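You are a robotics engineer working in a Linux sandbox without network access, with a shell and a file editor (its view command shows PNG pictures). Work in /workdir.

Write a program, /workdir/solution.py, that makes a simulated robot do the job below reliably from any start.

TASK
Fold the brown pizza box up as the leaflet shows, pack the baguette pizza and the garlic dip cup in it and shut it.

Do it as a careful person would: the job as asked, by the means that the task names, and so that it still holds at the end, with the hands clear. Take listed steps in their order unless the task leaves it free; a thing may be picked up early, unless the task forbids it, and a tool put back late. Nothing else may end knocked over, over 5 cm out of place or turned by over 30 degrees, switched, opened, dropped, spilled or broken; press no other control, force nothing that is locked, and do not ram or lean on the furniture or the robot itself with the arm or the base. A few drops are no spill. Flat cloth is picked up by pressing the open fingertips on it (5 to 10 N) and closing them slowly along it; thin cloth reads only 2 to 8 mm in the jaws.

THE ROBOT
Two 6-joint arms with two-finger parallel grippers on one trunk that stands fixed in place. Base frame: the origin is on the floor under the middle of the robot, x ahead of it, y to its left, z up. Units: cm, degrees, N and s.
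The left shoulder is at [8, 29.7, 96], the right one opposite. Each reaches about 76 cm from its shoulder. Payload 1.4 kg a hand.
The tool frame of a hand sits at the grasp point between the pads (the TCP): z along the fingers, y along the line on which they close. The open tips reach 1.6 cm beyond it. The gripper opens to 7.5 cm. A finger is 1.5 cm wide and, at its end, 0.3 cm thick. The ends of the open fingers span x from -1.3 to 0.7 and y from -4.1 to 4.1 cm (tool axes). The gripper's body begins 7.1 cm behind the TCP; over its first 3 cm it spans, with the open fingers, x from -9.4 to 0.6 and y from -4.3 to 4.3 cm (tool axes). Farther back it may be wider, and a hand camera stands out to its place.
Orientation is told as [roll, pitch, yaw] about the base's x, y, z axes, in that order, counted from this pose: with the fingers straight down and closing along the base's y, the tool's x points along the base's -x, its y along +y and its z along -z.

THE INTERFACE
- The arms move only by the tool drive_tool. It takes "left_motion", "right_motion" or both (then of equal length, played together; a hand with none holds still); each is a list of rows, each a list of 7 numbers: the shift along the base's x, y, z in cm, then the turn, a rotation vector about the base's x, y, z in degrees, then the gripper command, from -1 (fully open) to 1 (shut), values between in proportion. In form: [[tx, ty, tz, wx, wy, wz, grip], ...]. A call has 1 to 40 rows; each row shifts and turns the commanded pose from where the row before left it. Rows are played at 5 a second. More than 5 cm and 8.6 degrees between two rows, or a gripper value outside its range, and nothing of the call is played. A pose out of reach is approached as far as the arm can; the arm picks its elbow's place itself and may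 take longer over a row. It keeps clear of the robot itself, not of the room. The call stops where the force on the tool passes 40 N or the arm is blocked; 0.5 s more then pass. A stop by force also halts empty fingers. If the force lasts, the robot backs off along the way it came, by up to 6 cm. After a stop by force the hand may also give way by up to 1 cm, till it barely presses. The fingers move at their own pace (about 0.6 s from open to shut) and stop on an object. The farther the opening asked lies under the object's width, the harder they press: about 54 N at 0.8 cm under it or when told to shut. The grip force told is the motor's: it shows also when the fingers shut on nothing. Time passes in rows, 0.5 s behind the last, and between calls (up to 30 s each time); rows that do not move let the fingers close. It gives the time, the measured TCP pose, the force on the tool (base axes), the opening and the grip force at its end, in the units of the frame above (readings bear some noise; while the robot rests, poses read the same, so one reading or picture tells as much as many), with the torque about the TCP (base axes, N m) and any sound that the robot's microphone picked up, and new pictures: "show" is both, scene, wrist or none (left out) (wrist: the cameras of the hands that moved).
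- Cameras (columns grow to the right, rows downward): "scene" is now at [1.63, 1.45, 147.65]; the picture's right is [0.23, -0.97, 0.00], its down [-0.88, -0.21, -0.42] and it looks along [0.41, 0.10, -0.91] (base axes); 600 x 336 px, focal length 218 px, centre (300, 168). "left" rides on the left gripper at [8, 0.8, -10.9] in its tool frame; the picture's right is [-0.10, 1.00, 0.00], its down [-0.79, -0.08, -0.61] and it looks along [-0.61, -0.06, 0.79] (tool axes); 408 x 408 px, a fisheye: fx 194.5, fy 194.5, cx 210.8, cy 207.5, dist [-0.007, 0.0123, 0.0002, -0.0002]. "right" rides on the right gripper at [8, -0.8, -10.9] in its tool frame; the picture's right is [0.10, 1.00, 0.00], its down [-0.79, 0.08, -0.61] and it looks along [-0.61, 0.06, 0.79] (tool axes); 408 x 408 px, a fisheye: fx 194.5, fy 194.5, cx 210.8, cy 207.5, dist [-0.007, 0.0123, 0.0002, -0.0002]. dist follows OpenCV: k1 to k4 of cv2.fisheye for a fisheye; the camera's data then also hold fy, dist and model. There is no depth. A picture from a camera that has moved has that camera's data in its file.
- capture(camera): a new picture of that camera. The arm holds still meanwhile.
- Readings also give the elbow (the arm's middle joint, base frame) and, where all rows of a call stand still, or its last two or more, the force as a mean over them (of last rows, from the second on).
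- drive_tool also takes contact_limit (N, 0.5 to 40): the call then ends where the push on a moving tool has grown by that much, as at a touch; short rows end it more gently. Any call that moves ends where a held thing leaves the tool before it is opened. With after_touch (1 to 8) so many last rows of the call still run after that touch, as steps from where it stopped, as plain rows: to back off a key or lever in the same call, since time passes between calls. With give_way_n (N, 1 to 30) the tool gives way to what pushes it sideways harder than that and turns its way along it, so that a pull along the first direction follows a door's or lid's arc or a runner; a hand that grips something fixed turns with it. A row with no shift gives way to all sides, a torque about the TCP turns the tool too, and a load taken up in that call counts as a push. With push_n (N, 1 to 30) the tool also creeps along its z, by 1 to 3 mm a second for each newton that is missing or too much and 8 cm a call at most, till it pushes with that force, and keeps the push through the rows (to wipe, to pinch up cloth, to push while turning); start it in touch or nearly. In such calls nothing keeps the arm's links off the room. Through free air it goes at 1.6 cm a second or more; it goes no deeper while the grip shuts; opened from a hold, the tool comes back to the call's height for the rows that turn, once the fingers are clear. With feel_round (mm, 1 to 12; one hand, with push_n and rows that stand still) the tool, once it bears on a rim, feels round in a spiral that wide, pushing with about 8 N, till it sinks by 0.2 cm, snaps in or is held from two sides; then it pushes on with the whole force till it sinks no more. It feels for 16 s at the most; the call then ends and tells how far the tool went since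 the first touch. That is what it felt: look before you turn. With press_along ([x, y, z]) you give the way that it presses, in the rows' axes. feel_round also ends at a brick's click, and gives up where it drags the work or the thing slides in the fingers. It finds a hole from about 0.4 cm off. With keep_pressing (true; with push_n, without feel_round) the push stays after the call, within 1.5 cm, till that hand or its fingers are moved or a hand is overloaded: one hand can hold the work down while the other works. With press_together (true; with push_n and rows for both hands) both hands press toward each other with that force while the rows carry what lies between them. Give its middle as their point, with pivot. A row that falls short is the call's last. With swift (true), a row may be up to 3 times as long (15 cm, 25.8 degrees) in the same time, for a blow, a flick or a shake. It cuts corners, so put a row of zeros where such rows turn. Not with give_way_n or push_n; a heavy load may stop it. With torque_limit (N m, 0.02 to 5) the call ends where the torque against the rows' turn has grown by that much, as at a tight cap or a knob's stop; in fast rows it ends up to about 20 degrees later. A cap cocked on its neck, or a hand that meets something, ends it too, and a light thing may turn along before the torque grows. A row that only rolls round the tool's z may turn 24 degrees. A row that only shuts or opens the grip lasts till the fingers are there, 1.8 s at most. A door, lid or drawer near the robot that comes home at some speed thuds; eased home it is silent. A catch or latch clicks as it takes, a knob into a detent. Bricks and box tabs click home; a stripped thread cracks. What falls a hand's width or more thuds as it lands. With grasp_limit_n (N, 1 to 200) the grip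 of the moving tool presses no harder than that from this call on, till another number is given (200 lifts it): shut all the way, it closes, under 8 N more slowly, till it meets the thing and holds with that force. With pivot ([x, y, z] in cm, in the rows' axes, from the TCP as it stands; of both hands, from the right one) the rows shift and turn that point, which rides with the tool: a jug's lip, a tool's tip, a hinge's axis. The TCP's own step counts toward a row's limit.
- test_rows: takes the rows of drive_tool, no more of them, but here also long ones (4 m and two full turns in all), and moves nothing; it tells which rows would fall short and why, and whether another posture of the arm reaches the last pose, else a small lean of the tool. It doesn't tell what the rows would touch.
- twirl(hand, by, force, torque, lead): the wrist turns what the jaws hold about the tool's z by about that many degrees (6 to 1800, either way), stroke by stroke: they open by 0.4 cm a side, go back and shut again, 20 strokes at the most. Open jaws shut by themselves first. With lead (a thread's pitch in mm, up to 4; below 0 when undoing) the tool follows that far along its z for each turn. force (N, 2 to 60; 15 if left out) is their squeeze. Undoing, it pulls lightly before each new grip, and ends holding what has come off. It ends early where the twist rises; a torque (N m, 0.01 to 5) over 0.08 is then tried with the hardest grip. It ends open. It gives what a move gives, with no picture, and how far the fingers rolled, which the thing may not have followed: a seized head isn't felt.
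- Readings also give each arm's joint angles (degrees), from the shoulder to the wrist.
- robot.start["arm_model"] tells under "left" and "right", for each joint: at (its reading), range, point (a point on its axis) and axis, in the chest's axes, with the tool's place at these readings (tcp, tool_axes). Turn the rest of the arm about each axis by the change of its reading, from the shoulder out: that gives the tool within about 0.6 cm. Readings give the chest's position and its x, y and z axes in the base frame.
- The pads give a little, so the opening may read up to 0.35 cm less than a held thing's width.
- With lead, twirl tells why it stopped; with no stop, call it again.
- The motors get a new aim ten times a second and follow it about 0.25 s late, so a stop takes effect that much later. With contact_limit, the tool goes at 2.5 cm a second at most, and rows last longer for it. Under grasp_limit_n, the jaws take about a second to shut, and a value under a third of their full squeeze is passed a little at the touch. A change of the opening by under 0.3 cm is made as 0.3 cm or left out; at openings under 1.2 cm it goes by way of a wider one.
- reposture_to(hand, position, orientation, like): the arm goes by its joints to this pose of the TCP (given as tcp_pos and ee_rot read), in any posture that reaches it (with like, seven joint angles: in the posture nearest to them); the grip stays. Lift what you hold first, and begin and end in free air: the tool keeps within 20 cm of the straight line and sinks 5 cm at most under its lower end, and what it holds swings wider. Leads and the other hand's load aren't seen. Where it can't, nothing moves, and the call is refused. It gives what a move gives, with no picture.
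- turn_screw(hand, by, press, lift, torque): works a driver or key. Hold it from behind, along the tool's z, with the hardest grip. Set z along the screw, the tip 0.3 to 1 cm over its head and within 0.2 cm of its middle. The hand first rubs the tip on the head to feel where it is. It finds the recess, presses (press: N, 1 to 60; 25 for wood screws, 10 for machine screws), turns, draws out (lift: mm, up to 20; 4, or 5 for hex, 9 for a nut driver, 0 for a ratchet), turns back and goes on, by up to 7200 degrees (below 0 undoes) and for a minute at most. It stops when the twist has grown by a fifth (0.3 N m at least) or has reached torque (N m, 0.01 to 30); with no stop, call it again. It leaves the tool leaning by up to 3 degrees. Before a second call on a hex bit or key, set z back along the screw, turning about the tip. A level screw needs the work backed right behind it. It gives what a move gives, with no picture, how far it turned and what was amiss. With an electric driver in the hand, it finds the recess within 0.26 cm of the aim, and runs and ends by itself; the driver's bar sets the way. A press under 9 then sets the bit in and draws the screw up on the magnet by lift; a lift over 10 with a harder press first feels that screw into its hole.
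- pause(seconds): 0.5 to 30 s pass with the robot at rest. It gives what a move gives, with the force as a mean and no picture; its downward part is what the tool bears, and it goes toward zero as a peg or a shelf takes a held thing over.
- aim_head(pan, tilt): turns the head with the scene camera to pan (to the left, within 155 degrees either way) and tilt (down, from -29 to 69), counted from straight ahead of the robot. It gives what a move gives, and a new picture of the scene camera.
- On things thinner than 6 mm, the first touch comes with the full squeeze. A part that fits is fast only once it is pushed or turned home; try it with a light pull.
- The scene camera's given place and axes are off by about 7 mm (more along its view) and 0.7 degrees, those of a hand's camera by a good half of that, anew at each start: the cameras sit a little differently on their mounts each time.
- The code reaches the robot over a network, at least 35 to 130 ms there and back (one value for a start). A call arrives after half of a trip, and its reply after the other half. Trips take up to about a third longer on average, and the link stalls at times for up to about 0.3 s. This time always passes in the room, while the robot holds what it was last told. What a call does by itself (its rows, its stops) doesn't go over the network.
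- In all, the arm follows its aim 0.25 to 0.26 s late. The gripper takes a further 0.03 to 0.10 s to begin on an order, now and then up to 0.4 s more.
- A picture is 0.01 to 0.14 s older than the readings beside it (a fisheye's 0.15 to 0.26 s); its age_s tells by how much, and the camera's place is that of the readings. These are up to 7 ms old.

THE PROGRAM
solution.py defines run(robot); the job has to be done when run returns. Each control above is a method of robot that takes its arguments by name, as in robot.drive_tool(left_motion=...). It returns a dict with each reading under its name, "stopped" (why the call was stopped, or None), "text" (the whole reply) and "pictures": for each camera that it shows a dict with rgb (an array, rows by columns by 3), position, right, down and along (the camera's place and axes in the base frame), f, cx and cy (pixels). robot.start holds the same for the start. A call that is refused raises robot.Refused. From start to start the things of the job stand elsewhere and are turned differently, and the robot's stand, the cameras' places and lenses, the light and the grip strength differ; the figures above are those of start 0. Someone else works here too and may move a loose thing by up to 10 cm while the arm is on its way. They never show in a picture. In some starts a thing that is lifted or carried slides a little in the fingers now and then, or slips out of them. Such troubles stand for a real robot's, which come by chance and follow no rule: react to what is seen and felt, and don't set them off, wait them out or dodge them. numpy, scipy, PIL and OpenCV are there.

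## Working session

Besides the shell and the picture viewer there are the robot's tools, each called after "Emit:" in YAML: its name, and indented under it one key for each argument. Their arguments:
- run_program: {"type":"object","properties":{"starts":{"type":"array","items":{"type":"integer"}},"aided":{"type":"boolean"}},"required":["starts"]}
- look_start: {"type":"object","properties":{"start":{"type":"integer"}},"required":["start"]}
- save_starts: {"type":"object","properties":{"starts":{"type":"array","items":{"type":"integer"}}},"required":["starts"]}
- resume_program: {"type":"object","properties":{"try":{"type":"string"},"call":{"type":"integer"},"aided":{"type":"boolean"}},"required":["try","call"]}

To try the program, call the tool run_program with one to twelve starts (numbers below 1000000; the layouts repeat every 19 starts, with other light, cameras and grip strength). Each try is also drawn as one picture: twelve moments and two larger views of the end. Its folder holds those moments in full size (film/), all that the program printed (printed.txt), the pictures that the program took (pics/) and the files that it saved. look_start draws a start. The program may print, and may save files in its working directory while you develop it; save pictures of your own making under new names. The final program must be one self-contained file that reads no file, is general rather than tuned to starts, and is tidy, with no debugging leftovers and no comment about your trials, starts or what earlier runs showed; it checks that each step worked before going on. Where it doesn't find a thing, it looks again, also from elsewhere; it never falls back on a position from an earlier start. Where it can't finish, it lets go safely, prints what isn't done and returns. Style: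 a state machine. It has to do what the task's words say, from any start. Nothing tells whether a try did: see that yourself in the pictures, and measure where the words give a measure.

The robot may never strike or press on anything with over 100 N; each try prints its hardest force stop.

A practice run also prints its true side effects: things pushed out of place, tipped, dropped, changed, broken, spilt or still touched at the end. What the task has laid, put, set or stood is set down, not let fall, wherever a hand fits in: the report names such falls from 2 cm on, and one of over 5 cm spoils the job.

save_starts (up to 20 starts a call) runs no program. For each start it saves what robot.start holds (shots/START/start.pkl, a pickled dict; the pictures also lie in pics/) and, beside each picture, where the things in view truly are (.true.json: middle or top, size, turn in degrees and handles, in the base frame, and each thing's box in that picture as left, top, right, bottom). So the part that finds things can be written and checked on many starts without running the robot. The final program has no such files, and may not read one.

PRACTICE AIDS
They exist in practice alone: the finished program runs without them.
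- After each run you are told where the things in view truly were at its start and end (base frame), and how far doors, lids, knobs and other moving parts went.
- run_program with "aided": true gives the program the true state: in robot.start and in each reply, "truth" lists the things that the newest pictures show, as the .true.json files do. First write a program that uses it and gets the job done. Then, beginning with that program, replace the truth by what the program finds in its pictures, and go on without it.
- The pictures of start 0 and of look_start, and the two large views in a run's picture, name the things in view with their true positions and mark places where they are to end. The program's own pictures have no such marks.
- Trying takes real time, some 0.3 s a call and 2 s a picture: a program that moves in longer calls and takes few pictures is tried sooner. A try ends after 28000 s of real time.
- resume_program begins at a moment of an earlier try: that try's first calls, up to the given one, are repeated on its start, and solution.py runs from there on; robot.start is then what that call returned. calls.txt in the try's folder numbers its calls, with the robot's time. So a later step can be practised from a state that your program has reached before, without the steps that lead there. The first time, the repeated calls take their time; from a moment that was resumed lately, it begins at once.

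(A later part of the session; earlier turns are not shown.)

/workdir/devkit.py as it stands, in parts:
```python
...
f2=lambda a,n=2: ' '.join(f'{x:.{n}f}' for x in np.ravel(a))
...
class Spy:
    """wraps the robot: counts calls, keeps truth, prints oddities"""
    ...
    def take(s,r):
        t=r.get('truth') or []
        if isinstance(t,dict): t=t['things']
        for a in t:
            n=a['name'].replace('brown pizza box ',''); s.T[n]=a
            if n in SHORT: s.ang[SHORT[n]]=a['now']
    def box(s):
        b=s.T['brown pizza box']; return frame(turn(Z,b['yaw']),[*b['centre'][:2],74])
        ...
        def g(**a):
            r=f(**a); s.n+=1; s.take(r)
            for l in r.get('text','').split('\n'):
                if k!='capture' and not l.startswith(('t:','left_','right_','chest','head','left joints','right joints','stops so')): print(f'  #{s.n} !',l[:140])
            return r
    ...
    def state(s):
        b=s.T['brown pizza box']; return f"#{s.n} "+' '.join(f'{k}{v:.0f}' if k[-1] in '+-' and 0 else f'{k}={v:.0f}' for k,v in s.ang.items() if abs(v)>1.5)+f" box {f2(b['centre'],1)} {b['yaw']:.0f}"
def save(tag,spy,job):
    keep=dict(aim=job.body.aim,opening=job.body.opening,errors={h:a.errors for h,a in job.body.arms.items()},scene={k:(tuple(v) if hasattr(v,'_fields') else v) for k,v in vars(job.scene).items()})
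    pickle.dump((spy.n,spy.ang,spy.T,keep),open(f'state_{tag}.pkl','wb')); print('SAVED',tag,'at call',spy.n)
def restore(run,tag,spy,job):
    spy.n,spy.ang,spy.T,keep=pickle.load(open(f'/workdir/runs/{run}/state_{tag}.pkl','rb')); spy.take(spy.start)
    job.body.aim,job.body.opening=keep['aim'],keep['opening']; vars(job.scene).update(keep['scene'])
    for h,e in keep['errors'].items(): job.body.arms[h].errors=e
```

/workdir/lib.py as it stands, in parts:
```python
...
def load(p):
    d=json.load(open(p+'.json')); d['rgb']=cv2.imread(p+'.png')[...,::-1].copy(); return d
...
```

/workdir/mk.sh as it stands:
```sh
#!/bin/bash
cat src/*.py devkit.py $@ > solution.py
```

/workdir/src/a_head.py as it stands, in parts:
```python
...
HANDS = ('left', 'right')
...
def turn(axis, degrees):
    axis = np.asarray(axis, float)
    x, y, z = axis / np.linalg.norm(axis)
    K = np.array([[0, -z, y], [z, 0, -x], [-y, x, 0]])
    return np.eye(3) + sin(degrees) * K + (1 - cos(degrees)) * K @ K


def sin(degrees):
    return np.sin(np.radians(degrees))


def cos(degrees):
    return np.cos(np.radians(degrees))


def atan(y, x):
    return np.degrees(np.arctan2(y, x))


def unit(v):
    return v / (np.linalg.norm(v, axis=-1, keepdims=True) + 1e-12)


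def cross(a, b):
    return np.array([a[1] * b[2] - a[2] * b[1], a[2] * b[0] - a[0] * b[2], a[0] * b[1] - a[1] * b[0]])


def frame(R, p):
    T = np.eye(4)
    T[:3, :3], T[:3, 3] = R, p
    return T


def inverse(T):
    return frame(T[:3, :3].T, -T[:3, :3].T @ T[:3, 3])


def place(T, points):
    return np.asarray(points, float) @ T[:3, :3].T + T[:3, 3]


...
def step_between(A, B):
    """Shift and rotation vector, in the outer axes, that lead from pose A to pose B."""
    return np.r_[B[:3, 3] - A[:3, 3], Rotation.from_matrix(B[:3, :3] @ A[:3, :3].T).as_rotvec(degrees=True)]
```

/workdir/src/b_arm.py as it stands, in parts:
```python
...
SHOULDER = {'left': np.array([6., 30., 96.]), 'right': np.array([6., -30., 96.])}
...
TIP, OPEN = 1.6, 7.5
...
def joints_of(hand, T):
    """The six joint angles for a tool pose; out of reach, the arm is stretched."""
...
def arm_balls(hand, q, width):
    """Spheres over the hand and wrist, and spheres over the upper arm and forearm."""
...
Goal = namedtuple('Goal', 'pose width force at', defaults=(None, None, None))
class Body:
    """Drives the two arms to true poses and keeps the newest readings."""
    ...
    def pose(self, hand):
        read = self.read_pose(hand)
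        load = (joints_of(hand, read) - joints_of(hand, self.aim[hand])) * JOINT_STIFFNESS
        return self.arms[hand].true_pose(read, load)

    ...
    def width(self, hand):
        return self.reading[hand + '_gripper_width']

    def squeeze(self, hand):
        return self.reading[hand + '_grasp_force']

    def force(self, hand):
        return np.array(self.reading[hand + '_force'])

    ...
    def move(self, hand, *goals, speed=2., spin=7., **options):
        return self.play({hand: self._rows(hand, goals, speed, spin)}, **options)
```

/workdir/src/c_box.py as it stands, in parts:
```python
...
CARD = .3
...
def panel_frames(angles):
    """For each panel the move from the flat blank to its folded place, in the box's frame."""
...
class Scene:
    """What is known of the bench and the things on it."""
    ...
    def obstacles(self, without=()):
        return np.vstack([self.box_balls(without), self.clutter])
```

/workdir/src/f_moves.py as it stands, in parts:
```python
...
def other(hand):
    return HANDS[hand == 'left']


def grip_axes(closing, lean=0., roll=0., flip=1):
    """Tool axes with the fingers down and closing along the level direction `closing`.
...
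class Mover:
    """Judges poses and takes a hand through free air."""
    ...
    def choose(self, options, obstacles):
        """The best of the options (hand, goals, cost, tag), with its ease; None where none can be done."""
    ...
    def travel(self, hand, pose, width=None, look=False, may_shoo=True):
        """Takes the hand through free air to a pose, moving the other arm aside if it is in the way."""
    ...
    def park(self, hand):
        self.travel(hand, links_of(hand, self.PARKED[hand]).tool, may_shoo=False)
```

```bash
cd /workdir && cat src/a_head.py src/b_arm.py src/c_box.py
```

```text
"""Folds the pizza box, packs the baguette and the dip cup, and shuts the lid.

Lengths are in cm, angles in degrees, forces in N. A pose is a 4x4 matrix.
The box's frame: u across the box, v from the front wall to the lid, z up from the table.
"""
from collections import namedtuple

import cv2
import numpy as np
from scipy.ndimage import map_coordinates
from scipy.optimize import least_squares
from scipy.spatial.distance import cdist
from scipy.spatial.transform import Rotation

HANDS = ('left', 'right')
X, Y, Z = np.eye(3)


def turn(axis, degrees):
    axis = np.asarray(axis, float)
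    x, y, z = axis / np.linalg.norm(axis)
    K = np.array([[0, -z, y], [z, 0, -x], [-y, x, 0]])
    return np.eye(3) + sin(degrees) * K + (1 - cos(degrees)) * K @ K


def sin(degrees):
    return np.sin(np.radians(degrees))


def cos(degrees):
    return np.cos(np.radians(degrees))


def atan(y, x):
    return np.degrees(np.arctan2(y, x))


def unit(v):
    return v / (np.linalg.norm(v, axis=-1, keepdims=True) + 1e-12)


def cross(a, b):
    return np.array([a[1] * b[2] - a[2] * b[1], a[2] * b[0] - a[0] * b[2], a[0] * b[1] - a[1] * b[0]])


def frame(R, p):
    T = np.eye(4)
    T[:3, :3], T[:3, 3] = R, p
    return T


def inverse(T):
    return frame(T[:3, :3].T, -T[:3, :3].T @ T[:3, 3])


def place(T, points):
    return np.asarray(points, float) @ T[:3, :3].T + T[:3, 3]


def nudge(x):
    """The small move of a rotation vector x[:3] and a shift x[3:]."""
    return frame(Rotation.from_rotvec(x[:3], degrees=True).as_matrix(), x[3:6])


def step_between(A, B):
    """Shift and rotation vector, in the outer axes, that lead from pose A to pose B."""
    return np.r_[B[:3, 3] - A[:3, 3], Rotation.from_matrix(B[:3, :3] @ A[:3, :3].T).as_rotvec(degrees=True)]


# ---------------------------------------------------------------- the arms

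SHOULDER = {'left': np.array([6., 30., 96.]), 'right': np.array([6., -30., 96.])}
UPPER, FORE, FORE_BEND, WRIST, HAND_LEN, HAND_OFF = 26.4, 25.22, 13.76, 7.4, 16.62, 4.41
JOINT_STIFFNESS = np.radians([80., 80, 80, 10, 10, 10])  # N m per degree
TIP, OPEN = 1.6, 7.5
FINGERS_DOWN = np.diag([-1., 1, -1])
Links = namedtuple('Links', 'tool axes points')


def joints_of(hand, T):
    """The six joint angles for a tool pose; out of reach, the arm is stretched."""
    R = T[:3, :3]
    W = T[:3, 3] - R @ [HAND_OFF, 0, HAND_LEN] - SHOULDER[hand]
    q1 = atan(W[1], W[0])
    out, side = np.array([cos(q1), sin(q1), 0]), np.array([-sin(q1), cos(q1), 0])
    across = R[:, 2] @ side
    d = unit(R[:, 2] - across * side)
    k = cross(d, side)
    J = W - WRIST * d - 2 * out
    span = np.hypot(J @ out, J[2])
    bend = np.degrees(np.arccos(np.clip((span ** 2 - UPPER ** 2 - FORE ** 2) / (2 * UPPER * FORE), -1, 1)))
    q2 = atan(J @ out, J[2]) - atan(FORE * sin(bend), UPPER + FORE * cos(bend))
    q3 = bend + FORE_BEND
    q4 = 180 - atan(d @ out, -d[2]) - q2 - q3
    q5 = np.degrees(np.arcsin(np.clip(across, -1, 1)))
    q6 = atan(R[:, 1] @ k, -R[:, 0] @ k)
    return np.array([q1, q2, q3, q4, q5, q6])


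def leeway(q):
    """The least margin to a joint's limit or to the stretched elbow."""
    return min(q[2] - FORE_BEND - 8, 175 - q[2], 88 - abs(q[3]), 88 - abs(q[4]), 118 - abs(q[5]))


def links_of(hand, q):
    """The tool pose and the joints' axes at these joint angles."""
    out, side = np.array([cos(q[0]), sin(q[0]), 0]), np.array([-sin(q[0]), cos(q[0]), 0])
    fore, pitch = q[1] + q[2] - FORE_BEND, 180 - q[1] - q[2] - q[3]
    S = SHOULDER[hand] + 2 * out
    E = S + UPPER * (sin(q[1]) * out + cos(q[1]) * Z)
    J = E + FORE * (sin(fore) * out + cos(fore) * Z)
    d = sin(pitch) * out - cos(pitch) * Z
    W, k = J + WRIST * d, cross(d, side)
    z = cos(q[4]) * d + sin(q[4]) * side
    x = -cos(q[5]) * k + sin(q[5]) * cross(k, z)
    tool = frame(np.array([x, cross(z, x), z]).T, W + HAND_OFF * x + HAND_LEN * z)
    return Links(tool, np.array([Z, side, side, side, k, z]), np.array([SHOULDER[hand], S, E, J, W, W]))


def torques(links, force, at):
    return (np.cross(at - links.points, force) * links.axes).sum(1) / 100


def weight_torques(links):
    _, S, E, J, W, _ = links.points
    total = np.zeros(6)
    for weight, at, carried_by in ((10, place(links.tool, [-3.5, 0, -12]), 6), (4, W, 4),
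                                   (10, (E + 2 * J) / 3, 3), (15, (S + 2 * E) / 3, 2)):
        total[:carried_by] += torques(links, -weight * Z, at)[:carried_by]
    return total


class Arm:
    """Relates where the tool is read to where it truly is.

    The errors are six joint offsets, the mount's tilt (2) and shift (3), the give of the
    elbow and of the wrist under load, and the turn (3) and shift (3) of the camera on its mount.
    """
    USUAL = np.r_[np.zeros(11), .2, .45, np.zeros(6)]
    SPREAD = np.r_[1, 1.5, 1.5, 3, 1.5, 2, 1, 1, 1.2, .6, .4, .15, .25, .35, .35, .35, .25, .25, .35]

    def __init__(self, hand):
        self.hand = hand
        self.errors = self.USUAL.copy()

    def _mount(self, errors):
        S = SHOULDER[self.hand]
        return frame(np.eye(3), S) @ nudge(np.r_[errors[6:8], 0, errors[8:11]]) @ frame(np.eye(3), -S)

    @staticmethod
    def _give(errors):
        return np.array([0, 0, errors[11], errors[12], errors[12], errors[12]])

    def true_pose(self, read, load=0., errors=None):
        errors = self.errors if errors is None else errors
        q = joints_of(self.hand, read)
        links = links_of(self.hand, q)
        bent = links_of(self.hand, q + errors[:6] + self._give(errors) * (weight_torques(links) + load)).tool
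        return self._mount(errors) @ bent @ inverse(links.tool) @ read

    def command(self, T, force=None, at=None):
        """Joint angles to ask for so that the tool is truly at T and exerts `force` at the point `at`."""
        back = inverse(self._mount(self.errors))
        q = joints_of(self.hand, back @ T)
        links, give = links_of(self.hand, q), self._give(self.errors)
        q = q - self.errors[:6] - give * weight_torques(links)
        if force is not None:
            q = q + torques(links, force, place(back, at)) * (1 / JOINT_STIFFNESS + give)
        return q


def hand_balls(width):
    """Spheres (x, y, z, radius) in the tool's frame that cover the gripper and its camera."""
    balls = [(x, y, -7.8, 1.3) for x in (-8.2, -5.7, -3.1, -.5) for y in (-3.2, -1.1, 1.1, 3.2)]
    balls += [(-4.4, 0, z, 3.2) for z in (-10.5, -13, -15.5)]
    balls += [(x, 0, -12, .9) for x in (0, 1.5, 3, 4.5, 6)] + [(8.6, 0, -11.8, 2.2)]
    finger = ((-.7, 1.1, -5.8, 1.4), (-3, 1.1, -5.8, 1.4), (-5.3, 1.1, -5.8, 1.4), (-7.8, 1.1, -6.2, 1.5),
              (-.4, .8, -3.4, 1), (-2.2, .8, -3.4, 1), (-4, .7, -3.6, .9), (-.2, .5, -1.6, .7),
              (-1.4, .5, -1.6, .7), (-2.5, .5, -1.9, .6), (0, .3, -.2, .5), (-1.2, .3, -.2, .5))
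    balls += [(x, s * (width / 2 + y), z, r) for s in (-1, 1) for x, y, z, r in finger]
    return np.array(balls)


def arm_balls(hand, q, width):
    """Spheres over the hand and wrist, and spheres over the upper arm and forearm."""
    links = links_of(hand, q)
    _, S, E, J, W, _ = links.points
    side, k = links.axes[1], links.axes[4]
    balls = hand_balls(width)
    wrist = [[*(J + 1.5 * side), 4], [*(J - 1.5 * side), 4], [*(W + 3.5 * k), 3.8], [*(W + 8 * k), 4.2], [*W, 3.6]]
    knee = E + 6 * (sin(q[1] + q[2] - 90) * cross(side, Z) + cos(q[1] + q[2] - 90) * Z)
    t = np.linspace(0, 1, 6)[:, None]
    return (np.vstack([np.c_[place(links.tool, balls[:, :3]), balls[:, 3]], wrist]),
            np.vstack([np.c_[S + t * (E - S), 4.5 + 1.5 * t], np.c_[knee + t * (J - knee), 5.2 - 1.4 * t]]))


def trunk_gap(balls):
    """Clearance from the robot's own platform and mast."""
    platform = np.hypot(np.maximum(balls[:, 0] - 16.5, 0), np.maximum(balls[:, 2] - 89, 0))
    mast = np.hypot(balls[:, 0], balls[:, 1]) - 13
    return (np.minimum(platform, mast) - balls[:, 3]).min()


def gap(A, B):
    return (cdist(A[:, :3], B[:, :3]) - A[:, None, 3] - B[None, :, 3]).min(initial=99.)


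Goal = namedtuple('Goal', 'pose width force at', defaults=(None, None, None))


class Body:
    """Drives the two arms to true poses and keeps the newest readings."""

    def __init__(self, robot):
        self.robot, self.reading = robot, robot.start
        self.arms = {hand: Arm(hand) for hand in HANDS}
        self.aim = {hand: self.read_pose(hand) for hand in HANDS}
        self.opening = {hand: min(self.width(hand), OPEN) for hand in HANDS}

    def read_pose(self, hand):
        R = Rotation.from_euler('xyz', self.reading[hand + '_ee_rot'], degrees=True).as_matrix()
        return frame(R @ FINGERS_DOWN, self.reading[hand + '_tcp_pos'])

    def pose(self, hand):
        read = self.read_pose(hand)
        load = (joints_of(hand, read) - joints_of(hand, self.aim[hand])) * JOINT_STIFFNESS
        return self.arms[hand].true_pose(read, load)

    def joints(self, hand):
        return joints_of(hand, self.pose(hand))

    def balls(self, hand):
        return np.vstack(arm_balls(hand, self.joints(hand), self.width(hand)))

    def width(self, hand):
        return self.reading[hand + '_gripper_width']

    def squeeze(self, hand):
        return self.reading[hand + '_grasp_force']

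    def force(self, hand):
        return np.array(self.reading[hand + '_force'])

    def _row(self, hand, step):
        return [*map(float, step), float(np.clip(1 - 2 * self.opening[hand] / OPEN, -1, 1))]

    def _rows(self, hand, goals, speed, spin):
        rows = []
        for goal in goals:
            target = self.aim[hand]
            if goal.pose is not None:
                target = links_of(hand, self.arms[hand].command(goal.pose, goal.force, goal.at)).tool
            step = step_between(self.aim[hand], target)
            n = int(max(np.linalg.norm(step[:3]) / speed, np.linalg.norm(step[3:]) / spin)) + 1
            self.aim[hand] = target
            if goal.width is not None:
                self.opening[hand] = goal.width
            rows += [self._row(hand, step / n)] * n
        return rows

    def play(self, rows, wait=0, look=False, **options):
        """Plays rows for one or both hands; tells whether all were played."""
        n = max(map(len, rows.values())) + wait
        rows = {hand: r + [self._row(hand, np.zeros(6))] * (n - len(r)) for hand, r in rows.items()}
        for first in range(0, n, 40):
            motions = {hand + '_motion': r[first:first + 40] for hand, r in rows.items()}
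            if look and first + 40 >= n:
                options['show'] = 'wrist'
            self.reading = self.robot.drive_tool(**motions, **options)
            short = [h for h in rows if self.reading['stopped'] or h + ' hand out of reach' in self.reading['text']]
            for hand in short:
                self.aim[hand] = self.read_pose(hand)
            if short:
                return False
        return True

    def strayed(self, hand):
        """In free air: tells whether the tool rests off its aim, and then counts on from where it is."""
        off = step_between(self.aim[hand], self.read_pose(hand))
        if np.linalg.norm(off[:3]) < .7 and np.linalg.norm(off[3:]) < 2.2:
            return False
        self.aim[hand] = self.read_pose(hand)
        return True

    def move(self, hand, *goals, speed=2., spin=7., **options):
        return self.play({hand: self._rows(hand, goals, speed, spin)}, **options)


# ---------------------------------------------------------------- the box and the bench

CARD = .3
Panel = namedtuple('Panel', 'parent crease axis outline')


def _mirrored(points):
    return [(-u, v) for u, v in points[::-1]]


def _whole(half):
    return half + _mirrored(half)


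def _cut_pattern():
    """Each panel with its parent, a point on its crease, the axis of its fold and its outline in the flat blank."""
    panels = {
        'base': Panel(None, None, None, _whole([(9.05, -9.55), (9.05, 9.55)])),
        'front': Panel('base', (0, -9.55), (-1, 0), _whole([(9.05, -13.87), (9.05, -9.55)])),
        'top': Panel('front', (0, -13.87), (-1, 0), _whole([(8.7, -14.55), (8.7, -13.87)])),
        'inner': Panel('top', (0, -14.55), (-1, 0), _whole(
            [(3.3, -18.53), (3.6, -18.83), (6.4, -18.83), (6.7, -18.53), (8.4, -18.53), (8.7, -14.55)])),
        'back': Panel('base', (0, 9.55), (1, 0), _whole([(9.05, 9.55), (9.05, 13.87)])),
        'lid': Panel('back', (0, 13.87), (1, 0), _whole([(8.58, 13.87), (8.58, 32.)])),
        'flap': Panel('lid', (0, 32.), (1, 0), _whole([(7.95, 32.), (6.85, 35.35)]))}
    for s, tag in ((1, '+'), (-1, '-')):
        put = list if s > 0 else _mirrored
        panels['side' + tag] = Panel('base', (9.05 * s, 0), (0, -s), put(
            [(9.05, -9.22), (13.35, -9.22), (13.35, 9.22), (9.05, 9.22)]))
        panels['fear' + tag] = Panel('side' + tag, (0, -9.22), (-1, 0), put(
            [(9.33, -14.67), (12.1, -14.67), (13.08, -12.7), (13.08, -9.22), (9.33, -9.22)]))
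        panels['bear' + tag] = Panel('side' + tag, (0, 9.22), (1, 0), put(
            [(9.33, 9.22), (13.08, 9.22), (13.08, 12.2), (12.1, 14.09), (9.33, 14.09)]))
        panels['wing' + tag] = Panel('lid', (8.58 * s, 0), (0, -s), put(
            [(8.58, 14.4), (9.8, 15.05), (10.8, 16.2), (11.93, 18.25), (11.93, 29.85), (8.58, 31.2)]))
    return panels


PANELS = _cut_pattern()


def panel_frames(angles):
    """For each panel the move from the flat blank to its folded place, in the box's frame."""
    frames = {'base': np.eye(4)}
    for name, panel in PANELS.items():
        if panel.parent:
            R, at = turn([*panel.axis, 0], angles[name]), np.array([*panel.crease, CARD / 2])
            frames[name] = frames[panel.parent] @ frame(R, at - R @ at)
    return frames


def _scatter(outline, pitch=1.2):
    """Points over a panel's mid-plane and along its rim."""
    rim = np.array(outline, np.float32)
    points = [a + (b - a) * t for a, b in zip(rim, np.roll(rim, -1, 0))
              for t in np.arange(0, 1, pitch / max(np.linalg.norm(b - a), pitch))]
    (u0, v0), (u1, v1) = rim.min(0), rim.max(0)
    points += [(u, v) for u in np.arange(u0, u1, pitch) for v in np.arange(v0, v1, pitch)
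               if cv2.pointPolygonTest(rim, (float(u), float(v)), True) > .4]
    return np.c_[points, np.full(len(points), CARD / 2)]


SCATTER = {name: _scatter(panel.outline) for name, panel in PANELS.items()}


class Scene:
    """What is known of the bench and the things on it."""

    def __init__(self):
        self.table = 74.
        self.box = None
        self.angles = {name: 0. for name in PANELS if name != 'base'}
        self.clutter = np.zeros((0, 4))

    def box_balls(self, without=()):
        """Spheres over the parts of the box that stand off the table."""
        frames = panel_frames(self.angles)
        points = np.vstack([place(frames[name], SCATTER[name]) for name in PANELS if name not in without])
        points = points[points[:, 2] > .7]
        return np.c_[place(self.box, points), np.full(len(points), CARD / 2)]

    def obstacles(self, without=()):
        return np.vstack([self.box_balls(without), self.clutter])
```

```bash
cd /workdir && cat src/f_moves.py src/g_fold.py devkit.py x2.py
```

```text
# ---------------------------------------------------------------- moving about

class Setback(Exception):
    """A step did not go as planned; the state machine looks again and retries."""


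def other(hand):
    return HANDS[hand == 'left']


def grip_axes(closing, lean=0., roll=0., flip=1):
    """Tool axes with the fingers down and closing along the level direction `closing`.

    The hand then rolls about that direction and leans towards it; `flip` picks the camera's side.
    """
    along = unit(np.asarray(closing, float))
    aside = cross(Z, along)
    return turn(aside, lean) @ turn(along, roll) @ np.array([flip * aside, flip * along, -Z]).T


class Mover:
    """Judges poses and takes a hand through free air."""
    PARKED = {'left': np.array([50., -10, 100, 70, 0, 0]), 'right': np.array([-50., -10, 100, 70, 0, 0])}

    def __init__(self, body, scene):
        self.body, self.scene = body, scene

    def clearance(self, hand, q, width, obstacles):
        """Free space round the arm; the fingers may come down to the table."""
        hand_part, arm_part = arm_balls(hand, q, width)
        balls = np.vstack([hand_part, arm_part])
        bulky = balls[balls[:, 3] > 1]
        return min(gap(balls, obstacles), trunk_gap(hand_part) + 1, (bulky[:, 2] - bulky[:, 3]).min() - self.scene.table)

    def ease(self, hand, goals, obstacles, enough=-np.inf):
        """How well the arm can do these goals: above 0 it can, and 1 is with room to spare."""
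        arm, worst, width = self.body.arms[hand], 1., OPEN
        for goal in goals:
            width = width if goal.width is None else goal.width
            free, loaded = arm.command(goal.pose), arm.command(goal.pose, goal.force, goal.at)
            worst = min(worst, (leeway(free) - 1) / 20, (leeway(loaded) - 1) / 20, (23 - abs(loaded - free).max()) / 6)
            if worst > enough:
                worst = min(worst, (self.clearance(hand, joints_of(hand, goal.pose), width, obstacles) - .3) / 2)
            if worst <= enough:
                break
        return worst

    def choose(self, options, obstacles):
        """The best of the options (hand, goals, cost, tag), with its ease; None where none can be done."""
        best, best_score = None, -np.inf
        for option in sorted(options, key=lambda o: o[2]):
            hand, goals, cost, _ = option
            if 1 - cost <= best_score:
                break
            ease = self.ease(hand, goals, obstacles, max(best_score + cost, 0))
            if ease > 0 and ease - cost > best_score:
                best, best_score = option, ease - cost
        return best

    def _route(self, hand, start, end, width, obstacles):
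        """Joint angles from start to end, over the lowest arch that is clear."""
        ends = min(self.clearance(hand, q, width, obstacles) for q in (start, end))
        for rise in (0, 3, 6, 10, 15, 20):
            corners = [start]
            for q in (start, end) if rise else ():
                lifted = frame(np.eye(3), rise * Z) @ links_of(hand, q).tool
                high = joints_of(hand, lifted)
                high[2], high[3] = max(high[2], FORE_BEND + 12), np.clip(high[3], -85, 85)
                corners.append(high)
            corners.append(end)
            route = [a + (b - a) * t for a, b in zip(corners, corners[1:])
                     for t in np.linspace(0, 1, int((abs(b - a) / [3, 3, 4, 6, 6, 8]).max()) + 2)[1:]]
            lowest = min(links_of(hand, q).tool[2, 3] for q in (start, end))
            if all(self.clearance(hand, q, width, obstacles) >= min(ends - .3, 2)
                   and links_of(hand, q).tool[2, 3] >= min(lowest - .3, self.scene.table + 6) for q in route):
                return route
        return None

    def travel(self, hand, pose, width=None, look=False, may_shoo=True):
        """Takes the hand through free air to a pose, moving the other arm aside if it is in the way."""
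        body, end = self.body, joints_of(hand, pose)
        for _ in range(4):
            obstacles = np.vstack([self.scene.obstacles(), body.balls(other(hand))])
            span = max(body.width(hand), width or 0)
            route = None
            if gap(np.vstack(arm_balls(hand, end, span)), body.balls(other(hand))) > 1:
                route = self._route(hand, body.joints(hand), end, span, obstacles)
            if route is None and may_shoo:
                self.park(other(hand))
                may_shoo = False
                continue
            if route is None:
                raise Setback('no free way for the %s hand' % hand)
            goals = [Goal(links_of(hand, q).tool, width) for q in route]
            if body.move(hand, *goals, speed=4.5, spin=8.4, wait=2, look=look) and not body.strayed(hand):
                return
        raise Setback('the %s hand does not get to its place' % hand)

    def park(self, hand):
        self.travel(hand, links_of(hand, self.PARKED[hand]).tool, may_shoo=False)


# ---------------------------------------------------------------- creasing a flap that lies on the table

Flap = namedtuple('Flap', 'middle outward length spread panels')
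FLAPS = {'inner': Flap((0, -14.05), (0, -1), 4.48, 1.5, ('top', 'inner')),
         'flap': Flap((0, 32.), (0, 1), 3.35, 3, ('flap',))}
for _s, _tag in ((1, '+'), (-1, '-')):
    FLAPS['side' + _tag] = Flap((9.05 * _s, 0), (_s, 0), 4.3, 3.5, ('side' + _tag,))
    FLAPS['wing' + _tag] = Flap((8.58 * _s, 23.5), (_s, 0), 3.35, 3, ('wing' + _tag,))


class Stroke:
    """One bend of a flap by one hand.

    The inner fingertip pins the card to the table behind the crease. The outer finger takes the
    flap's edge, and the hand leans inwards about the inner tip while the jaws close. A flat flap
    is lifted by friction alone, so it takes a few strokes, each from the bend that the last one left.
    """

    def __init__(self, box, flap, bend, goal, along, roll, flip):
        self.length, self.bend, self.roll, self.flip = flap.length, bend, roll, flip
        self.out = box[:3, :3] @ [*flap.outward, 0]
        self.crease = place(box, [*flap.middle, CARD]) + along * cross(Z, self.out)
        self.flat = bend < 4.5
        self.inset = .7 if self.flat else min(6.9 - self.length * cos(bend), .8 * self.length + bend / 40)
        self.lean = -3. if self.flat else 0.
        self.end, self.most_lean, self.squeeze = (
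            (27., 30., 16.) if self.flat else (60., 27., 12.) if bend < 18 else (min(goal, 108.), 24., 11.) if bend < 44
            else (goal, 23., 12.))
        self.tip = self.crease - self.inset * self.out

    def goal(self, lean, width, lift=0., down=0., inward=0., share=0., opening=None):
        """The hand with its inner tip `lift` over its place; the press acts at `share` of the way to the outer tip."""
        R = grip_axes(self.out, -lean, self.roll, self.flip)
        across, at = self.flip * R[:, 1], self.tip + lift * Z
        return Goal(frame(R, at + across * width / 2 - TIP * R[:, 2]), width if opening is None else opening,
                    -down * Z - inward * self.out, at + share * width * across)

    def width_at(self, bend, lean):
        if bend - lean < 90:
            return self.length * cos(bend - lean) + self.inset * cos(lean) + CARD / 2 * sin(bend - lean)
        return (self.inset * sin(bend) + CARD) / sin(bend - lean)

    def lean_at(self, bend):
        """The lean at which the flap's edge stays on the same spot of the outer pad."""
        leans = np.linspace(-5, 60, 131)
        overlap = self.length * sin(bend - leans) - self.inset * sin(leans)
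        first = self.length * sin(self.bend - self.lean) - self.inset * sin(self.lean)
        return np.interp(-first, -overlap, leans)

    def hover(self):
        return self.goal(self.lean, self.start_width(), lift=self.length * sin(self.bend) + 1.5)

    def start_width(self):
        return min(OPEN, self.width_at(self.bend, self.lean) + 1.1)

    def landing(self):
        width = self.start_width()
        return [self.goal(self.lean, width, lift=1), self.goal(self.lean, width),
                self.goal(self.lean, width, down=18, share=.5 if self.flat else .1)]

    def taking(self):
        width = self.width_at(self.bend, self.lean)
        return self.goal(self.lean, width, down=22, inward=2, share=.3 if self.flat else 0, opening=width - .7 if self.bend < 35 else width)

    def bending(self):
        goals = []
        for bend in np.linspace(self.bend, self.end, 8)[1:]:
            lean = self.lean_at(bend) if self.bend < 44 else self.most_lean * min(1, (bend - self.bend) / 40)
            if lean > self.most_lean + 1 and self.bend < 18:
                break
            lean = min(lean, self.most_lean)
            width, over = self.width_at(bend, lean), np.clip((bend - 115) / 30, 0, 1)
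            goals.append(self.goal(lean, width, down=26 - 4 * over, inward=(5.5 if self.flat else 4) * (1 - over),
                                   share=-.15 + .55 * over, opening=max(width - (.9 if self.flat else .5), 0)))
        self.last = lean, width
        return goals

    def leaving(self):
        lean, width = self.last
        wide = min(OPEN, width + 3.5)
        return [self.goal(lean, wide, down=6), self.goal(lean / 2, OPEN, lift=self.length + 1.5)]


# ---- dev only
import pickle, os
f2=lambda a,n=2: ' '.join(f'{x:.{n}f}' for x in np.ravel(a))
SHORT={'left side':'side-','right side':'side+','left front ear':'fear-','right front ear':'fear+','left back ear':'bear-','right back ear':'bear+','front wall':'front','wall top':'top','inner wall':'inner','back wall':'back','lid':'lid','left lid wing':'wing-','right lid wing':'wing+','lid flap':'flap'}
class Spy:
    """wraps the robot: counts calls, keeps truth, prints oddities"""
    def __init__(s,robot,n=0):
        s.r=robot; s.n=n; s.Refused=robot.Refused; s.start=robot.start; s.ang={}; s.T={}; s.take(robot.start)
    def take(s,r):
        t=r.get('truth') or []
        if isinstance(t,dict): t=t['things']
        for a in t:
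            n=a['name'].replace('brown pizza box ',''); s.T[n]=a
            if n in SHORT: s.ang[SHORT[n]]=a['now']
    def box(s):
        b=s.T['brown pizza box']; return frame(turn(Z,b['yaw']),[*b['centre'][:2],74])
    def __getattr__(s,k):
        f=getattr(s.r,k)
        def g(**a):
            r=f(**a); s.n+=1; s.take(r)
            for l in r.get('text','').split('\n'):
                if k!='capture' and not l.startswith(('t:','left_','right_','chest','head','left joints','right joints','stops so')): print(f'  #{s.n} !',l[:140])
            return r
        return g
    def state(s):
        b=s.T['brown pizza box']; return f"#{s.n} "+' '.join(f'{k}{v:.0f}' if k[-1] in '+-' and 0 else f'{k}={v:.0f}' for k,v in s.ang.items() if abs(v)>1.5)+f" box {f2(b['centre'],1)} {b['yaw']:.0f}"
def save(tag,spy,job):
    keep=dict(aim=job.body.aim,opening=job.body.opening,errors={h:a.errors for h,a in job.body.arms.items()},scene={k:(tuple(v) if hasattr(v,'_fields') else v) for k,v in vars(job.scene).items()})
    pickle.dump((spy.n,spy.ang,spy.T,keep),open(f'state_{tag}.pkl','wb')); print('SAVED',tag,'at call',spy.n)
def restore(run,tag,spy,job):
    spy.n,spy.ang,spy.T,keep=pickle.load(open(f'/workdir/runs/{run}/state_{tag}.pkl','rb')); spy.take(spy.start)
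    job.body.aim,job.body.opening=keep['aim'],keep['opening']; vars(job.scene).update(keep['scene'])
    for h,e in keep['errors'].items(): job.body.arms[h].errors=e
class Job:
    def __init__(s,robot):
        s.spy=Spy(robot); s.body=Body(s.spy); s.scene=Scene(); s.mover=Mover(s.body,s.scene)
        E=pickle.load(open('/workdir/errors.pkl','rb'))
        for h in HANDS: s.body.arms[h].errors=E['025_start9',h]
        s.see()
    def see(s): s.scene.box=s.spy.box(); s.scene.angles.update(s.spy.ang)
    def tr(s,h,tag,st=None):
        b=s.body; o=f'  {tag}'
        if st:
            T=b.pose(h); q=place(T,[0,-st.flip*b.width(h)/2,TIP])-st.crease; o+=f' tip {f2([q@st.out,q[2]])} t {atan(T[:3,2]@st.out,-T[2,2]):.0f} F {f2([-b.force(h)@st.out,-b.force(h)[2]],0)}'
        else: o+=f' tip {f2(place(inverse(s.scene.box)@b.pose(h),[0,0,TIP]),1)} F {f2(-b.force(h)@s.scene.box[:3,:3],0)}'
        print(o,f'w {b.width(h):.2f} g {b.squeeze(h):.0f}',s.spy.state())
    def crease(s,name,want,goal):
        flap=FLAPS[name]; b=s.body; last=None
        for n in range(7):
            s.see(); bend=sum(s.scene.angles[p] for p in flap.panels)
            if bend>=want: return
            opts=[]
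            for h in HANDS:
                for flip in (1,-1):
                    for roll in (0,-15,15,-28,28):
                        for al in (0,-flap.spread,flap.spread):
                            st=Stroke(s.scene.box,flap,bend,goal,al,roll,flip)
                            opts.append((h,[st.hover(),st.landing()[-1],*st.bending()[::-3]],abs(roll)/70+abs(al)/25+.15*((h,flip)!=last),(st,al)))
            o=s.mover.choose(opts,s.scene.obstacles(flap.panels+('fear+','fear-','bear+','bear-')))
            if o is None: print('NO OPTION',name); return
            h,(st,al)=o[0],o[3]; last=h,st.flip
            print('STROKE',name,round(bend),h,st.flip,st.roll,al,f'a {st.inset:.1f} ease {s.mover.ease(h,o[1],np.zeros((0,4))):.2f}')
            s.mover.travel(h,st.hover().pose,st.start_width())
            b.move(h,*st.landing()[:1],speed=2.5); ok=b.move(h,*st.landing()[1:],st.taking(),speed=.6,wait=3,grasp_limit_n=st.squeeze); s.tr(h,'take',st)
            if ok:
                b.move(h,*st.bending(),speed=1.3,spin=3.5,wait=3,look=True); s.tr(h,'bend',st)
            else: st.last=st.lean,st.start_width()
            b.move(h,*st.leaving(),speed=2,wait=1,look=True)
def run(robot):
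    j=Job(robot)
    j.crease('side-',78,152); save('a',j.spy,j)
    j.crease('side+',78,152); save('b',j.spy,j); print(j.spy.state())
```

```bash
cd /workdir && cat runs/027_start9/printed.txt | cut -c1-200; ls runs/027_start9; tail -20 runs/027_start9/calls.txt | cut -c1-150
```

```text
STROKE side- 0 left -1 15 0 a 0.7 ease 1.00
  take tip -0.50 0.17 t -3 F -3 -21 w 4.62 g 9 #3  box 43.3 11.6 74.1 -3
  bend tip 0.18 0.06 t 21 F -7 -27 w 4.20 g 10 #4 side-=24 box 43.3 11.6 74.1 -3
STROKE side- 6 left -1 15 0 a 2.6 ease 1.00
  take tip -2.90 0.17 t -1 F -3 -21 w 6.80 g 10 #8 side-=7 box 43.3 11.6 74.1 -3
  bend tip -2.66 0.12 t 23 F -5 -25 w 6.20 g 8 #9 side-=46 box 43.3 11.6 74.1 -3
STROKE side- 19 left -1 15 3.5 a 2.8 ease 0.98
  take tip -3.00 0.16 t -0 F -3 -19 w 6.82 g 9 #13 side-=19 box 43.2 11.6 74.1 -3
  bend tip -2.21 0.10 t 27 F -7 -27 w 5.50 g 9 #14 side-=64 box 43.3 11.6 74.1 -3
STROKE side- 30 left -1 15 3.5 a 3.2 ease 1.00
  take tip -3.27 0.15 t -0 F -2 -20 w 6.71 g 7 #18 side-=32 box 43.2 11.6 74.1 -3
  bend tip -2.78 0.07 t 24 F -6 -24 w 3.17 g 0 #19 side-=106 box 43.2 11.6 74.1 -3
STROKE side- 52 left -1 15 0 a 4.3 ease 1.00
  take tip -4.46 0.15 t -0 F -3 -20 w 7.17 g 0 #23 side-=52 box 43.2 11.6 74.1 -3
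  bend tip -3.66 0.14 t 23 F 1 -20 w 2.64 g 5 #24 side-=134 box 43.2 11.6 74.1 -3
STROKE side- 66 left -1 15 0 a 5.1 ease 1.00
  take tip -5.12 0.07 t -1 F -1 -19 w 6.86 g 0 #28 side-=66 box 43.2 11.6 74.1 -3
  bend tip -4.34 0.15 t 24 F -1 -19 w 3.08 g 5 #29 fear-=-4 side-=136 bear-=-4 box 43.2 11.6 74.1 -3
STROKE side- 72 left -1 15 0 a 5.2 ease 1.00
  take tip -5.25 0.07 t -1 F -3 -20 w 6.91 g 0 #33 side-=72 box 43.2 11.6 74.1 -3
  bend tip -4.47 0.14 t 24 F 0 -19 w 3.19 g 4 #34 fear-=-5 side-=137 bear-=-5 box 43.1 11.6 74.1 -3
SAVED a at call 35
STROKE side+ 0 left 1 0 3.5 a 0.7 ease 0.87
  take tip 0.92 -0.08 t 0 F 1 -20 w 4.18 g 0 #38 side-=75 box 43.1 11.6 74.2 -3
  bend tip 0.46 -0.08 t 21 F -6 -23 w 4.07 g 0 #39 side-=75 box 43.1 11.6 74.1 -3
STROKE side+ 0 left 1 0 0 a 0.7 ease 0.86
  take tip -0.39 -0.05 t -1 F -2 -20 w 5.72 g 14 #43 side-=75 box 41.8 11.9 74.1 -3
  bend tip -0.97 -0.18 t 20 F -6 -23 w 5.50 g 14 #44 side-=75 side+=30 box 41.8 11.9 74.1 -3
STROKE side+ 10 left 1 0 0 a 2.7 ease 1.00
  take tip -2.38 -0.15 t 1 F -3 -21 w 7.06 g 9 #48 side-=75 side+=10 box 41.5 12.0 74.1 -3
  bend tip -1.94 -0.03 t 27 F -4 -20 w 5.94 g 8 #49 side-=75 side+=52 box 41.5 12.0 74.1 -3
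STROKE side+ 23 left 1 0 0 a 2.9 ease 1.00
  take tip -2.74 -0.13 t 1 F -1 -20 w 7.04 g 7 #53 side-=75 side+=24 box 41.2 12.1 74.1 -3
  bend tip -2.00 0.03 t 27 F -7 -20 w 5.28 g 7 #54 side-=75 side+=70 box 41.1 12.1 74.1 -3
STROKE side+ 34 left 1 0 0 a 3.3 ease 1.00
  take tip -2.94 -0.12 t 0 F -1 -20 w 6.29 g 2 #58 side-=75 side+=46 box 40.1 12.4 74.1 -4
  bend tip -2.68 0.01 t 24 F -4 -23 w 3.19 g 0 #59 side-=75 side+=111 box 40.1 12.4 74.1 -4
STROKE side+ 56 left 1 0 0 a 4.5 ease 1.00
  take tip -4.45 -0.12 t 0 F -2 -19 w 7.15 g 0 #63 side-=75 side+=56 box 38.9 12.6 74.1 -4
  bend tip -3.65 0.07 t 24 F -3 -15 w 2.66 g 4 #64 side-=75 fear+=-2 side+=136 bear+=-2 box 38.7 12.6 74.1 -4
STROKE side+ 70 left 1 0 0 a 5.2 ease 1.00
  take tip -4.90 -0.14 t 1 F 0 -19 w 6.84 g 0 #68 side-=75 side+=70 box 37.6 12.8 74.1 -4
  bend tip -4.27 0.05 t 24 F -3 -14 w 3.19 g 4 #69 side-=75 fear+=-5 side+=137 bear+=-5 box 37.6 12.8 74.1 -4
SAVED b at call 70
#70 side-=75 side+=74 box 36.8 13.0 74.2 -5
calls.txt
film
film.png
pics
printed.txt
solution.py
state_a.pkl
state_b.pkl
51 144.3 s drive_tool
52 145.0 s drive_tool
53 149.6 s drive_tool
54 153.6 s drive_tool
55 156.7 s drive_tool
56 158.6 s drive_tool
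57 159.5 s drive_tool
58 164.1 s drive_tool
59 167.8 s drive_tool
60 171.0 s drive_tool
61 172.6 s drive_tool
62 173.6 s drive_tool
63 177.9 s drive_tool
64 182.1 s drive_tool
65 184.9 s drive_tool
66 186.5 s drive_tool
67 187.5 s drive_tool
68 191.6 s drive_tool
69 195.6 s drive_tool
70 198.2 s drive_tool
```

View /workdir/start0/pics/000_scene.png

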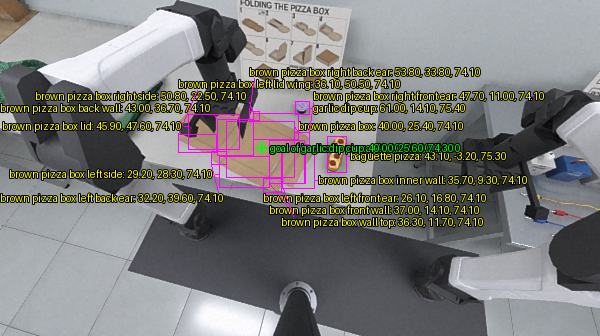

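```bash
cd /workdir && python3 - <<'E'
import re
s=open('devkit.py').read()
s=s.replace("""            r=f(**a); s.n+=1; s.take(r)
""","""            B=s.box(); r=f(**a); s.n+=1; s.take(r); d=step_between(B,s.box())
            if np.hypot(*d[:2])>.25 or abs(d[5])>1.2: print(f'  #{s.n} box moved',f2(d[[0,1,5]],1))
""")
s+='''class Dev:
    def __init__(s,robot,start='025_start9'):
        s.spy=Spy(robot); s.body=Body(s.spy); s.scene=Scene(); s.mover=Mover(s.body,s.scene)
        E=pickle.load(open('/workdir/errors.pkl','rb'))
        for h in HANDS: s.body.arms[h].errors=E[start,h]
        s.see()
    def see(s): s.scene.box=s.spy.box(); s.scene.angles.update(s.spy.ang)
    def tr(s,h,tag,st=None):
        b=s.body; o=f'  {tag}'; T=b.pose(h)
        if st:
            q=[place(T,[0,k*st.flip*b.width(h)/2,TIP])-st.crease for k in (-1,1)]; o+=f' in {f2([q[0]@st.out,q[0][2]])} out {f2([q[1]@st.out,q[1][2]])} t {atan(T[:3,2]@st.out,-T[2,2]):.0f} F {f2([-b.force(h)@st.out,-b.force(h)[2]],0)}'
        else: o+=f' tip {f2(place(inverse(s.scene.box)@T,[0,0,TIP]),1)} F {f2(-b.force(h)@s.scene.box[:3,:3],0)}'
        print(o,f'w {b.width(h):.2f} g {b.squeeze(h):.0f}',s.spy.state())
'''
open('devkit.py','w').write(s)
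E
cat > src/h_ears.py <<'E'

# ---------------------------------------------------------------- pushing with shut fingers while the other hand holds

FINGER_HULL = np.array([(x, s * (.3 + .28 * up), TIP - up) for up in np.arange(0, 4, .2)
                        for x in (.6, -.6 - .9 * up) for s in (-1, 1)])


def tip_goal(R, tip, force=None, width=0.):
    return Goal(frame(R, tip - TIP * R[:, 2]), width, force, tip)


def reach_of_fingers(R, direction, depth):
    """How far the lowest `depth` of the shut fingers stands out from their tip in a direction."""
    points = (FINGER_HULL - [0, 0, TIP]) @ R.T
    return (points[points[:, 2] < depth] @ direction).max()


def free_axes(towards, leans):
    """Tool axes for shut fingers, leaning towards each of some level directions, with a cost for the lean."""
    for direction in towards:
        for lean in leans:
            for yaw in range(0, 360, 30):
                yield turn(cross(Z, direction), lean) @ grip_axes(turn(Z, yaw) @ Y), lean / 100


def ear_sweep(scene, ear, end, R):
    """Goals that take the fingertips round the ear's crease, from outside it to the bend `end`."""
    s, e = (1 if ear[-1] == '+' else -1), (1 if ear[0] == 'b' else -1)
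    side = scene.box @ panel_frames(scene.angles)['side' + ear[-1]]
    root = place(side, [11.7 * s, 9.22 * e, CARD / 2])
    along, inward = e * side[:3, 1], side[:3, 2]

    def goal(bend, clear=0., lift=0., push=0.):
        ray, normal = cos(bend) * along + sin(bend) * inward, cos(bend) * inward - sin(bend) * along
        tip = root + 3.1 * ray - (reach_of_fingers(R, normal, 1.4) + CARD / 2 + clear) * normal
        return tip_goal(R, tip + lift * Z, push * normal)

    first = scene.angles[ear]
    bends = np.linspace(first, end, 9)
    return ([goal(first, 1, 3.5), goal(first, 1)] + [goal(bend, push=1.5) for bend in bends[1:]],
            [goal(end - 35), goal(end - 65), goal(end - 65, lift=4)])
E
cat > x3.py <<'E'
import time
class Job(Dev):
    def own(s,h):
        return unit((SHOULDER[h]-s.scene.box[:3,3])*[1,1,0])
    def plan_hold(s,h,spots,press,avoid):
        sv=(1 if h=='left' else -1)*s.scene.box[:3,1]; opts=[]
        for k,(u,v) in enumerate(spots):
            p=place(s.scene.box,[u,v,CARD])
            for R,c in free_axes([sv,s.own(h)],(20,35)):
                opts.append((h,[tip_goal(R,p+6*Z),tip_goal(R,p,-press*Z)],c+.1*k,(R,p)))
        return s.mover.choose(opts,np.vstack([s.scene.obstacles(),avoid]))
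    def hold(s,o,press):
        h,(R,p)=o[0],o[3]
        s.mover.travel(h,o[1][0].pose,0.)
        s.body.move(h,tip_goal(R,p+Z),speed=2.5); s.body.move(h,tip_goal(R,p),tip_goal(R,p,-press*Z),speed=.7,wait=1); s.tr(h,'hold')
    def release(s,o):
        h,(R,p)=o[0],o[3]; s.body.move(h,tip_goal(R,p),tip_goal(R,p+6*Z),speed=2)
    def swept(s,h,goals):
        return np.vstack([np.vstack(arm_balls(h,joints_of(h,g.pose),g.width)) for g in goals])
    def ears(s,names,h,end):
        t=time.time(); sv=(1 if h=='left' else -1); plans={}
        for ear in names:
            opts=[]
            for R,c in free_axes([sv*s.scene.box[:3,1],s.own(h)],(10,25)):
                go,back=ear_sweep(s.scene,ear,end,R); opts.append((h,[go[1],go[5],go[-1]],c,R))
            plans[ear]=s.mover.choose(opts,s.scene.obstacles((ear,)))
        avoid=np.vstack([s.swept(h,o[1]) for o in plans.values()])
        hold=s.plan_hold(other(h),[(0,-4*sv),(0,-7*sv)],16,avoid); print('planned',round(time.time()-t,1),f2(hold[3][0][:,2]),f2(hold[3][0][:,0]))
        s.hold(hold,16)
        for ear in names:
            R=plans[ear][3]; s.see(); go,back=ear_sweep(s.scene,ear,end,R); print(ear,f2(R[:,2]),f2(R[:,0]))
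            s.mover.travel(h,go[0].pose,0.,may_shoo=False)
            s.body.move(h,*go[1:],speed=1.2,wait=3,look=True); s.tr(h,'end')
            s.body.move(h,*back,speed=2,wait=1,look=True); s.tr(h,'left')
        s.release(hold)
def run(robot):
    j=Job(robot); restore('027_start9','b',j.spy,j); j.see()
    j.mover.park('left')
    j.ears(('fear-','fear+'),'right',155); save('a',j.spy,j)
    j.mover.park('right');j.mover.park('left')
    j.ears(('bear-','bear+'),'left',155); save('b',j.spy,j)
E
./mk.sh x3.py; python3 -c "import solution"
```

```text
(no output)
```

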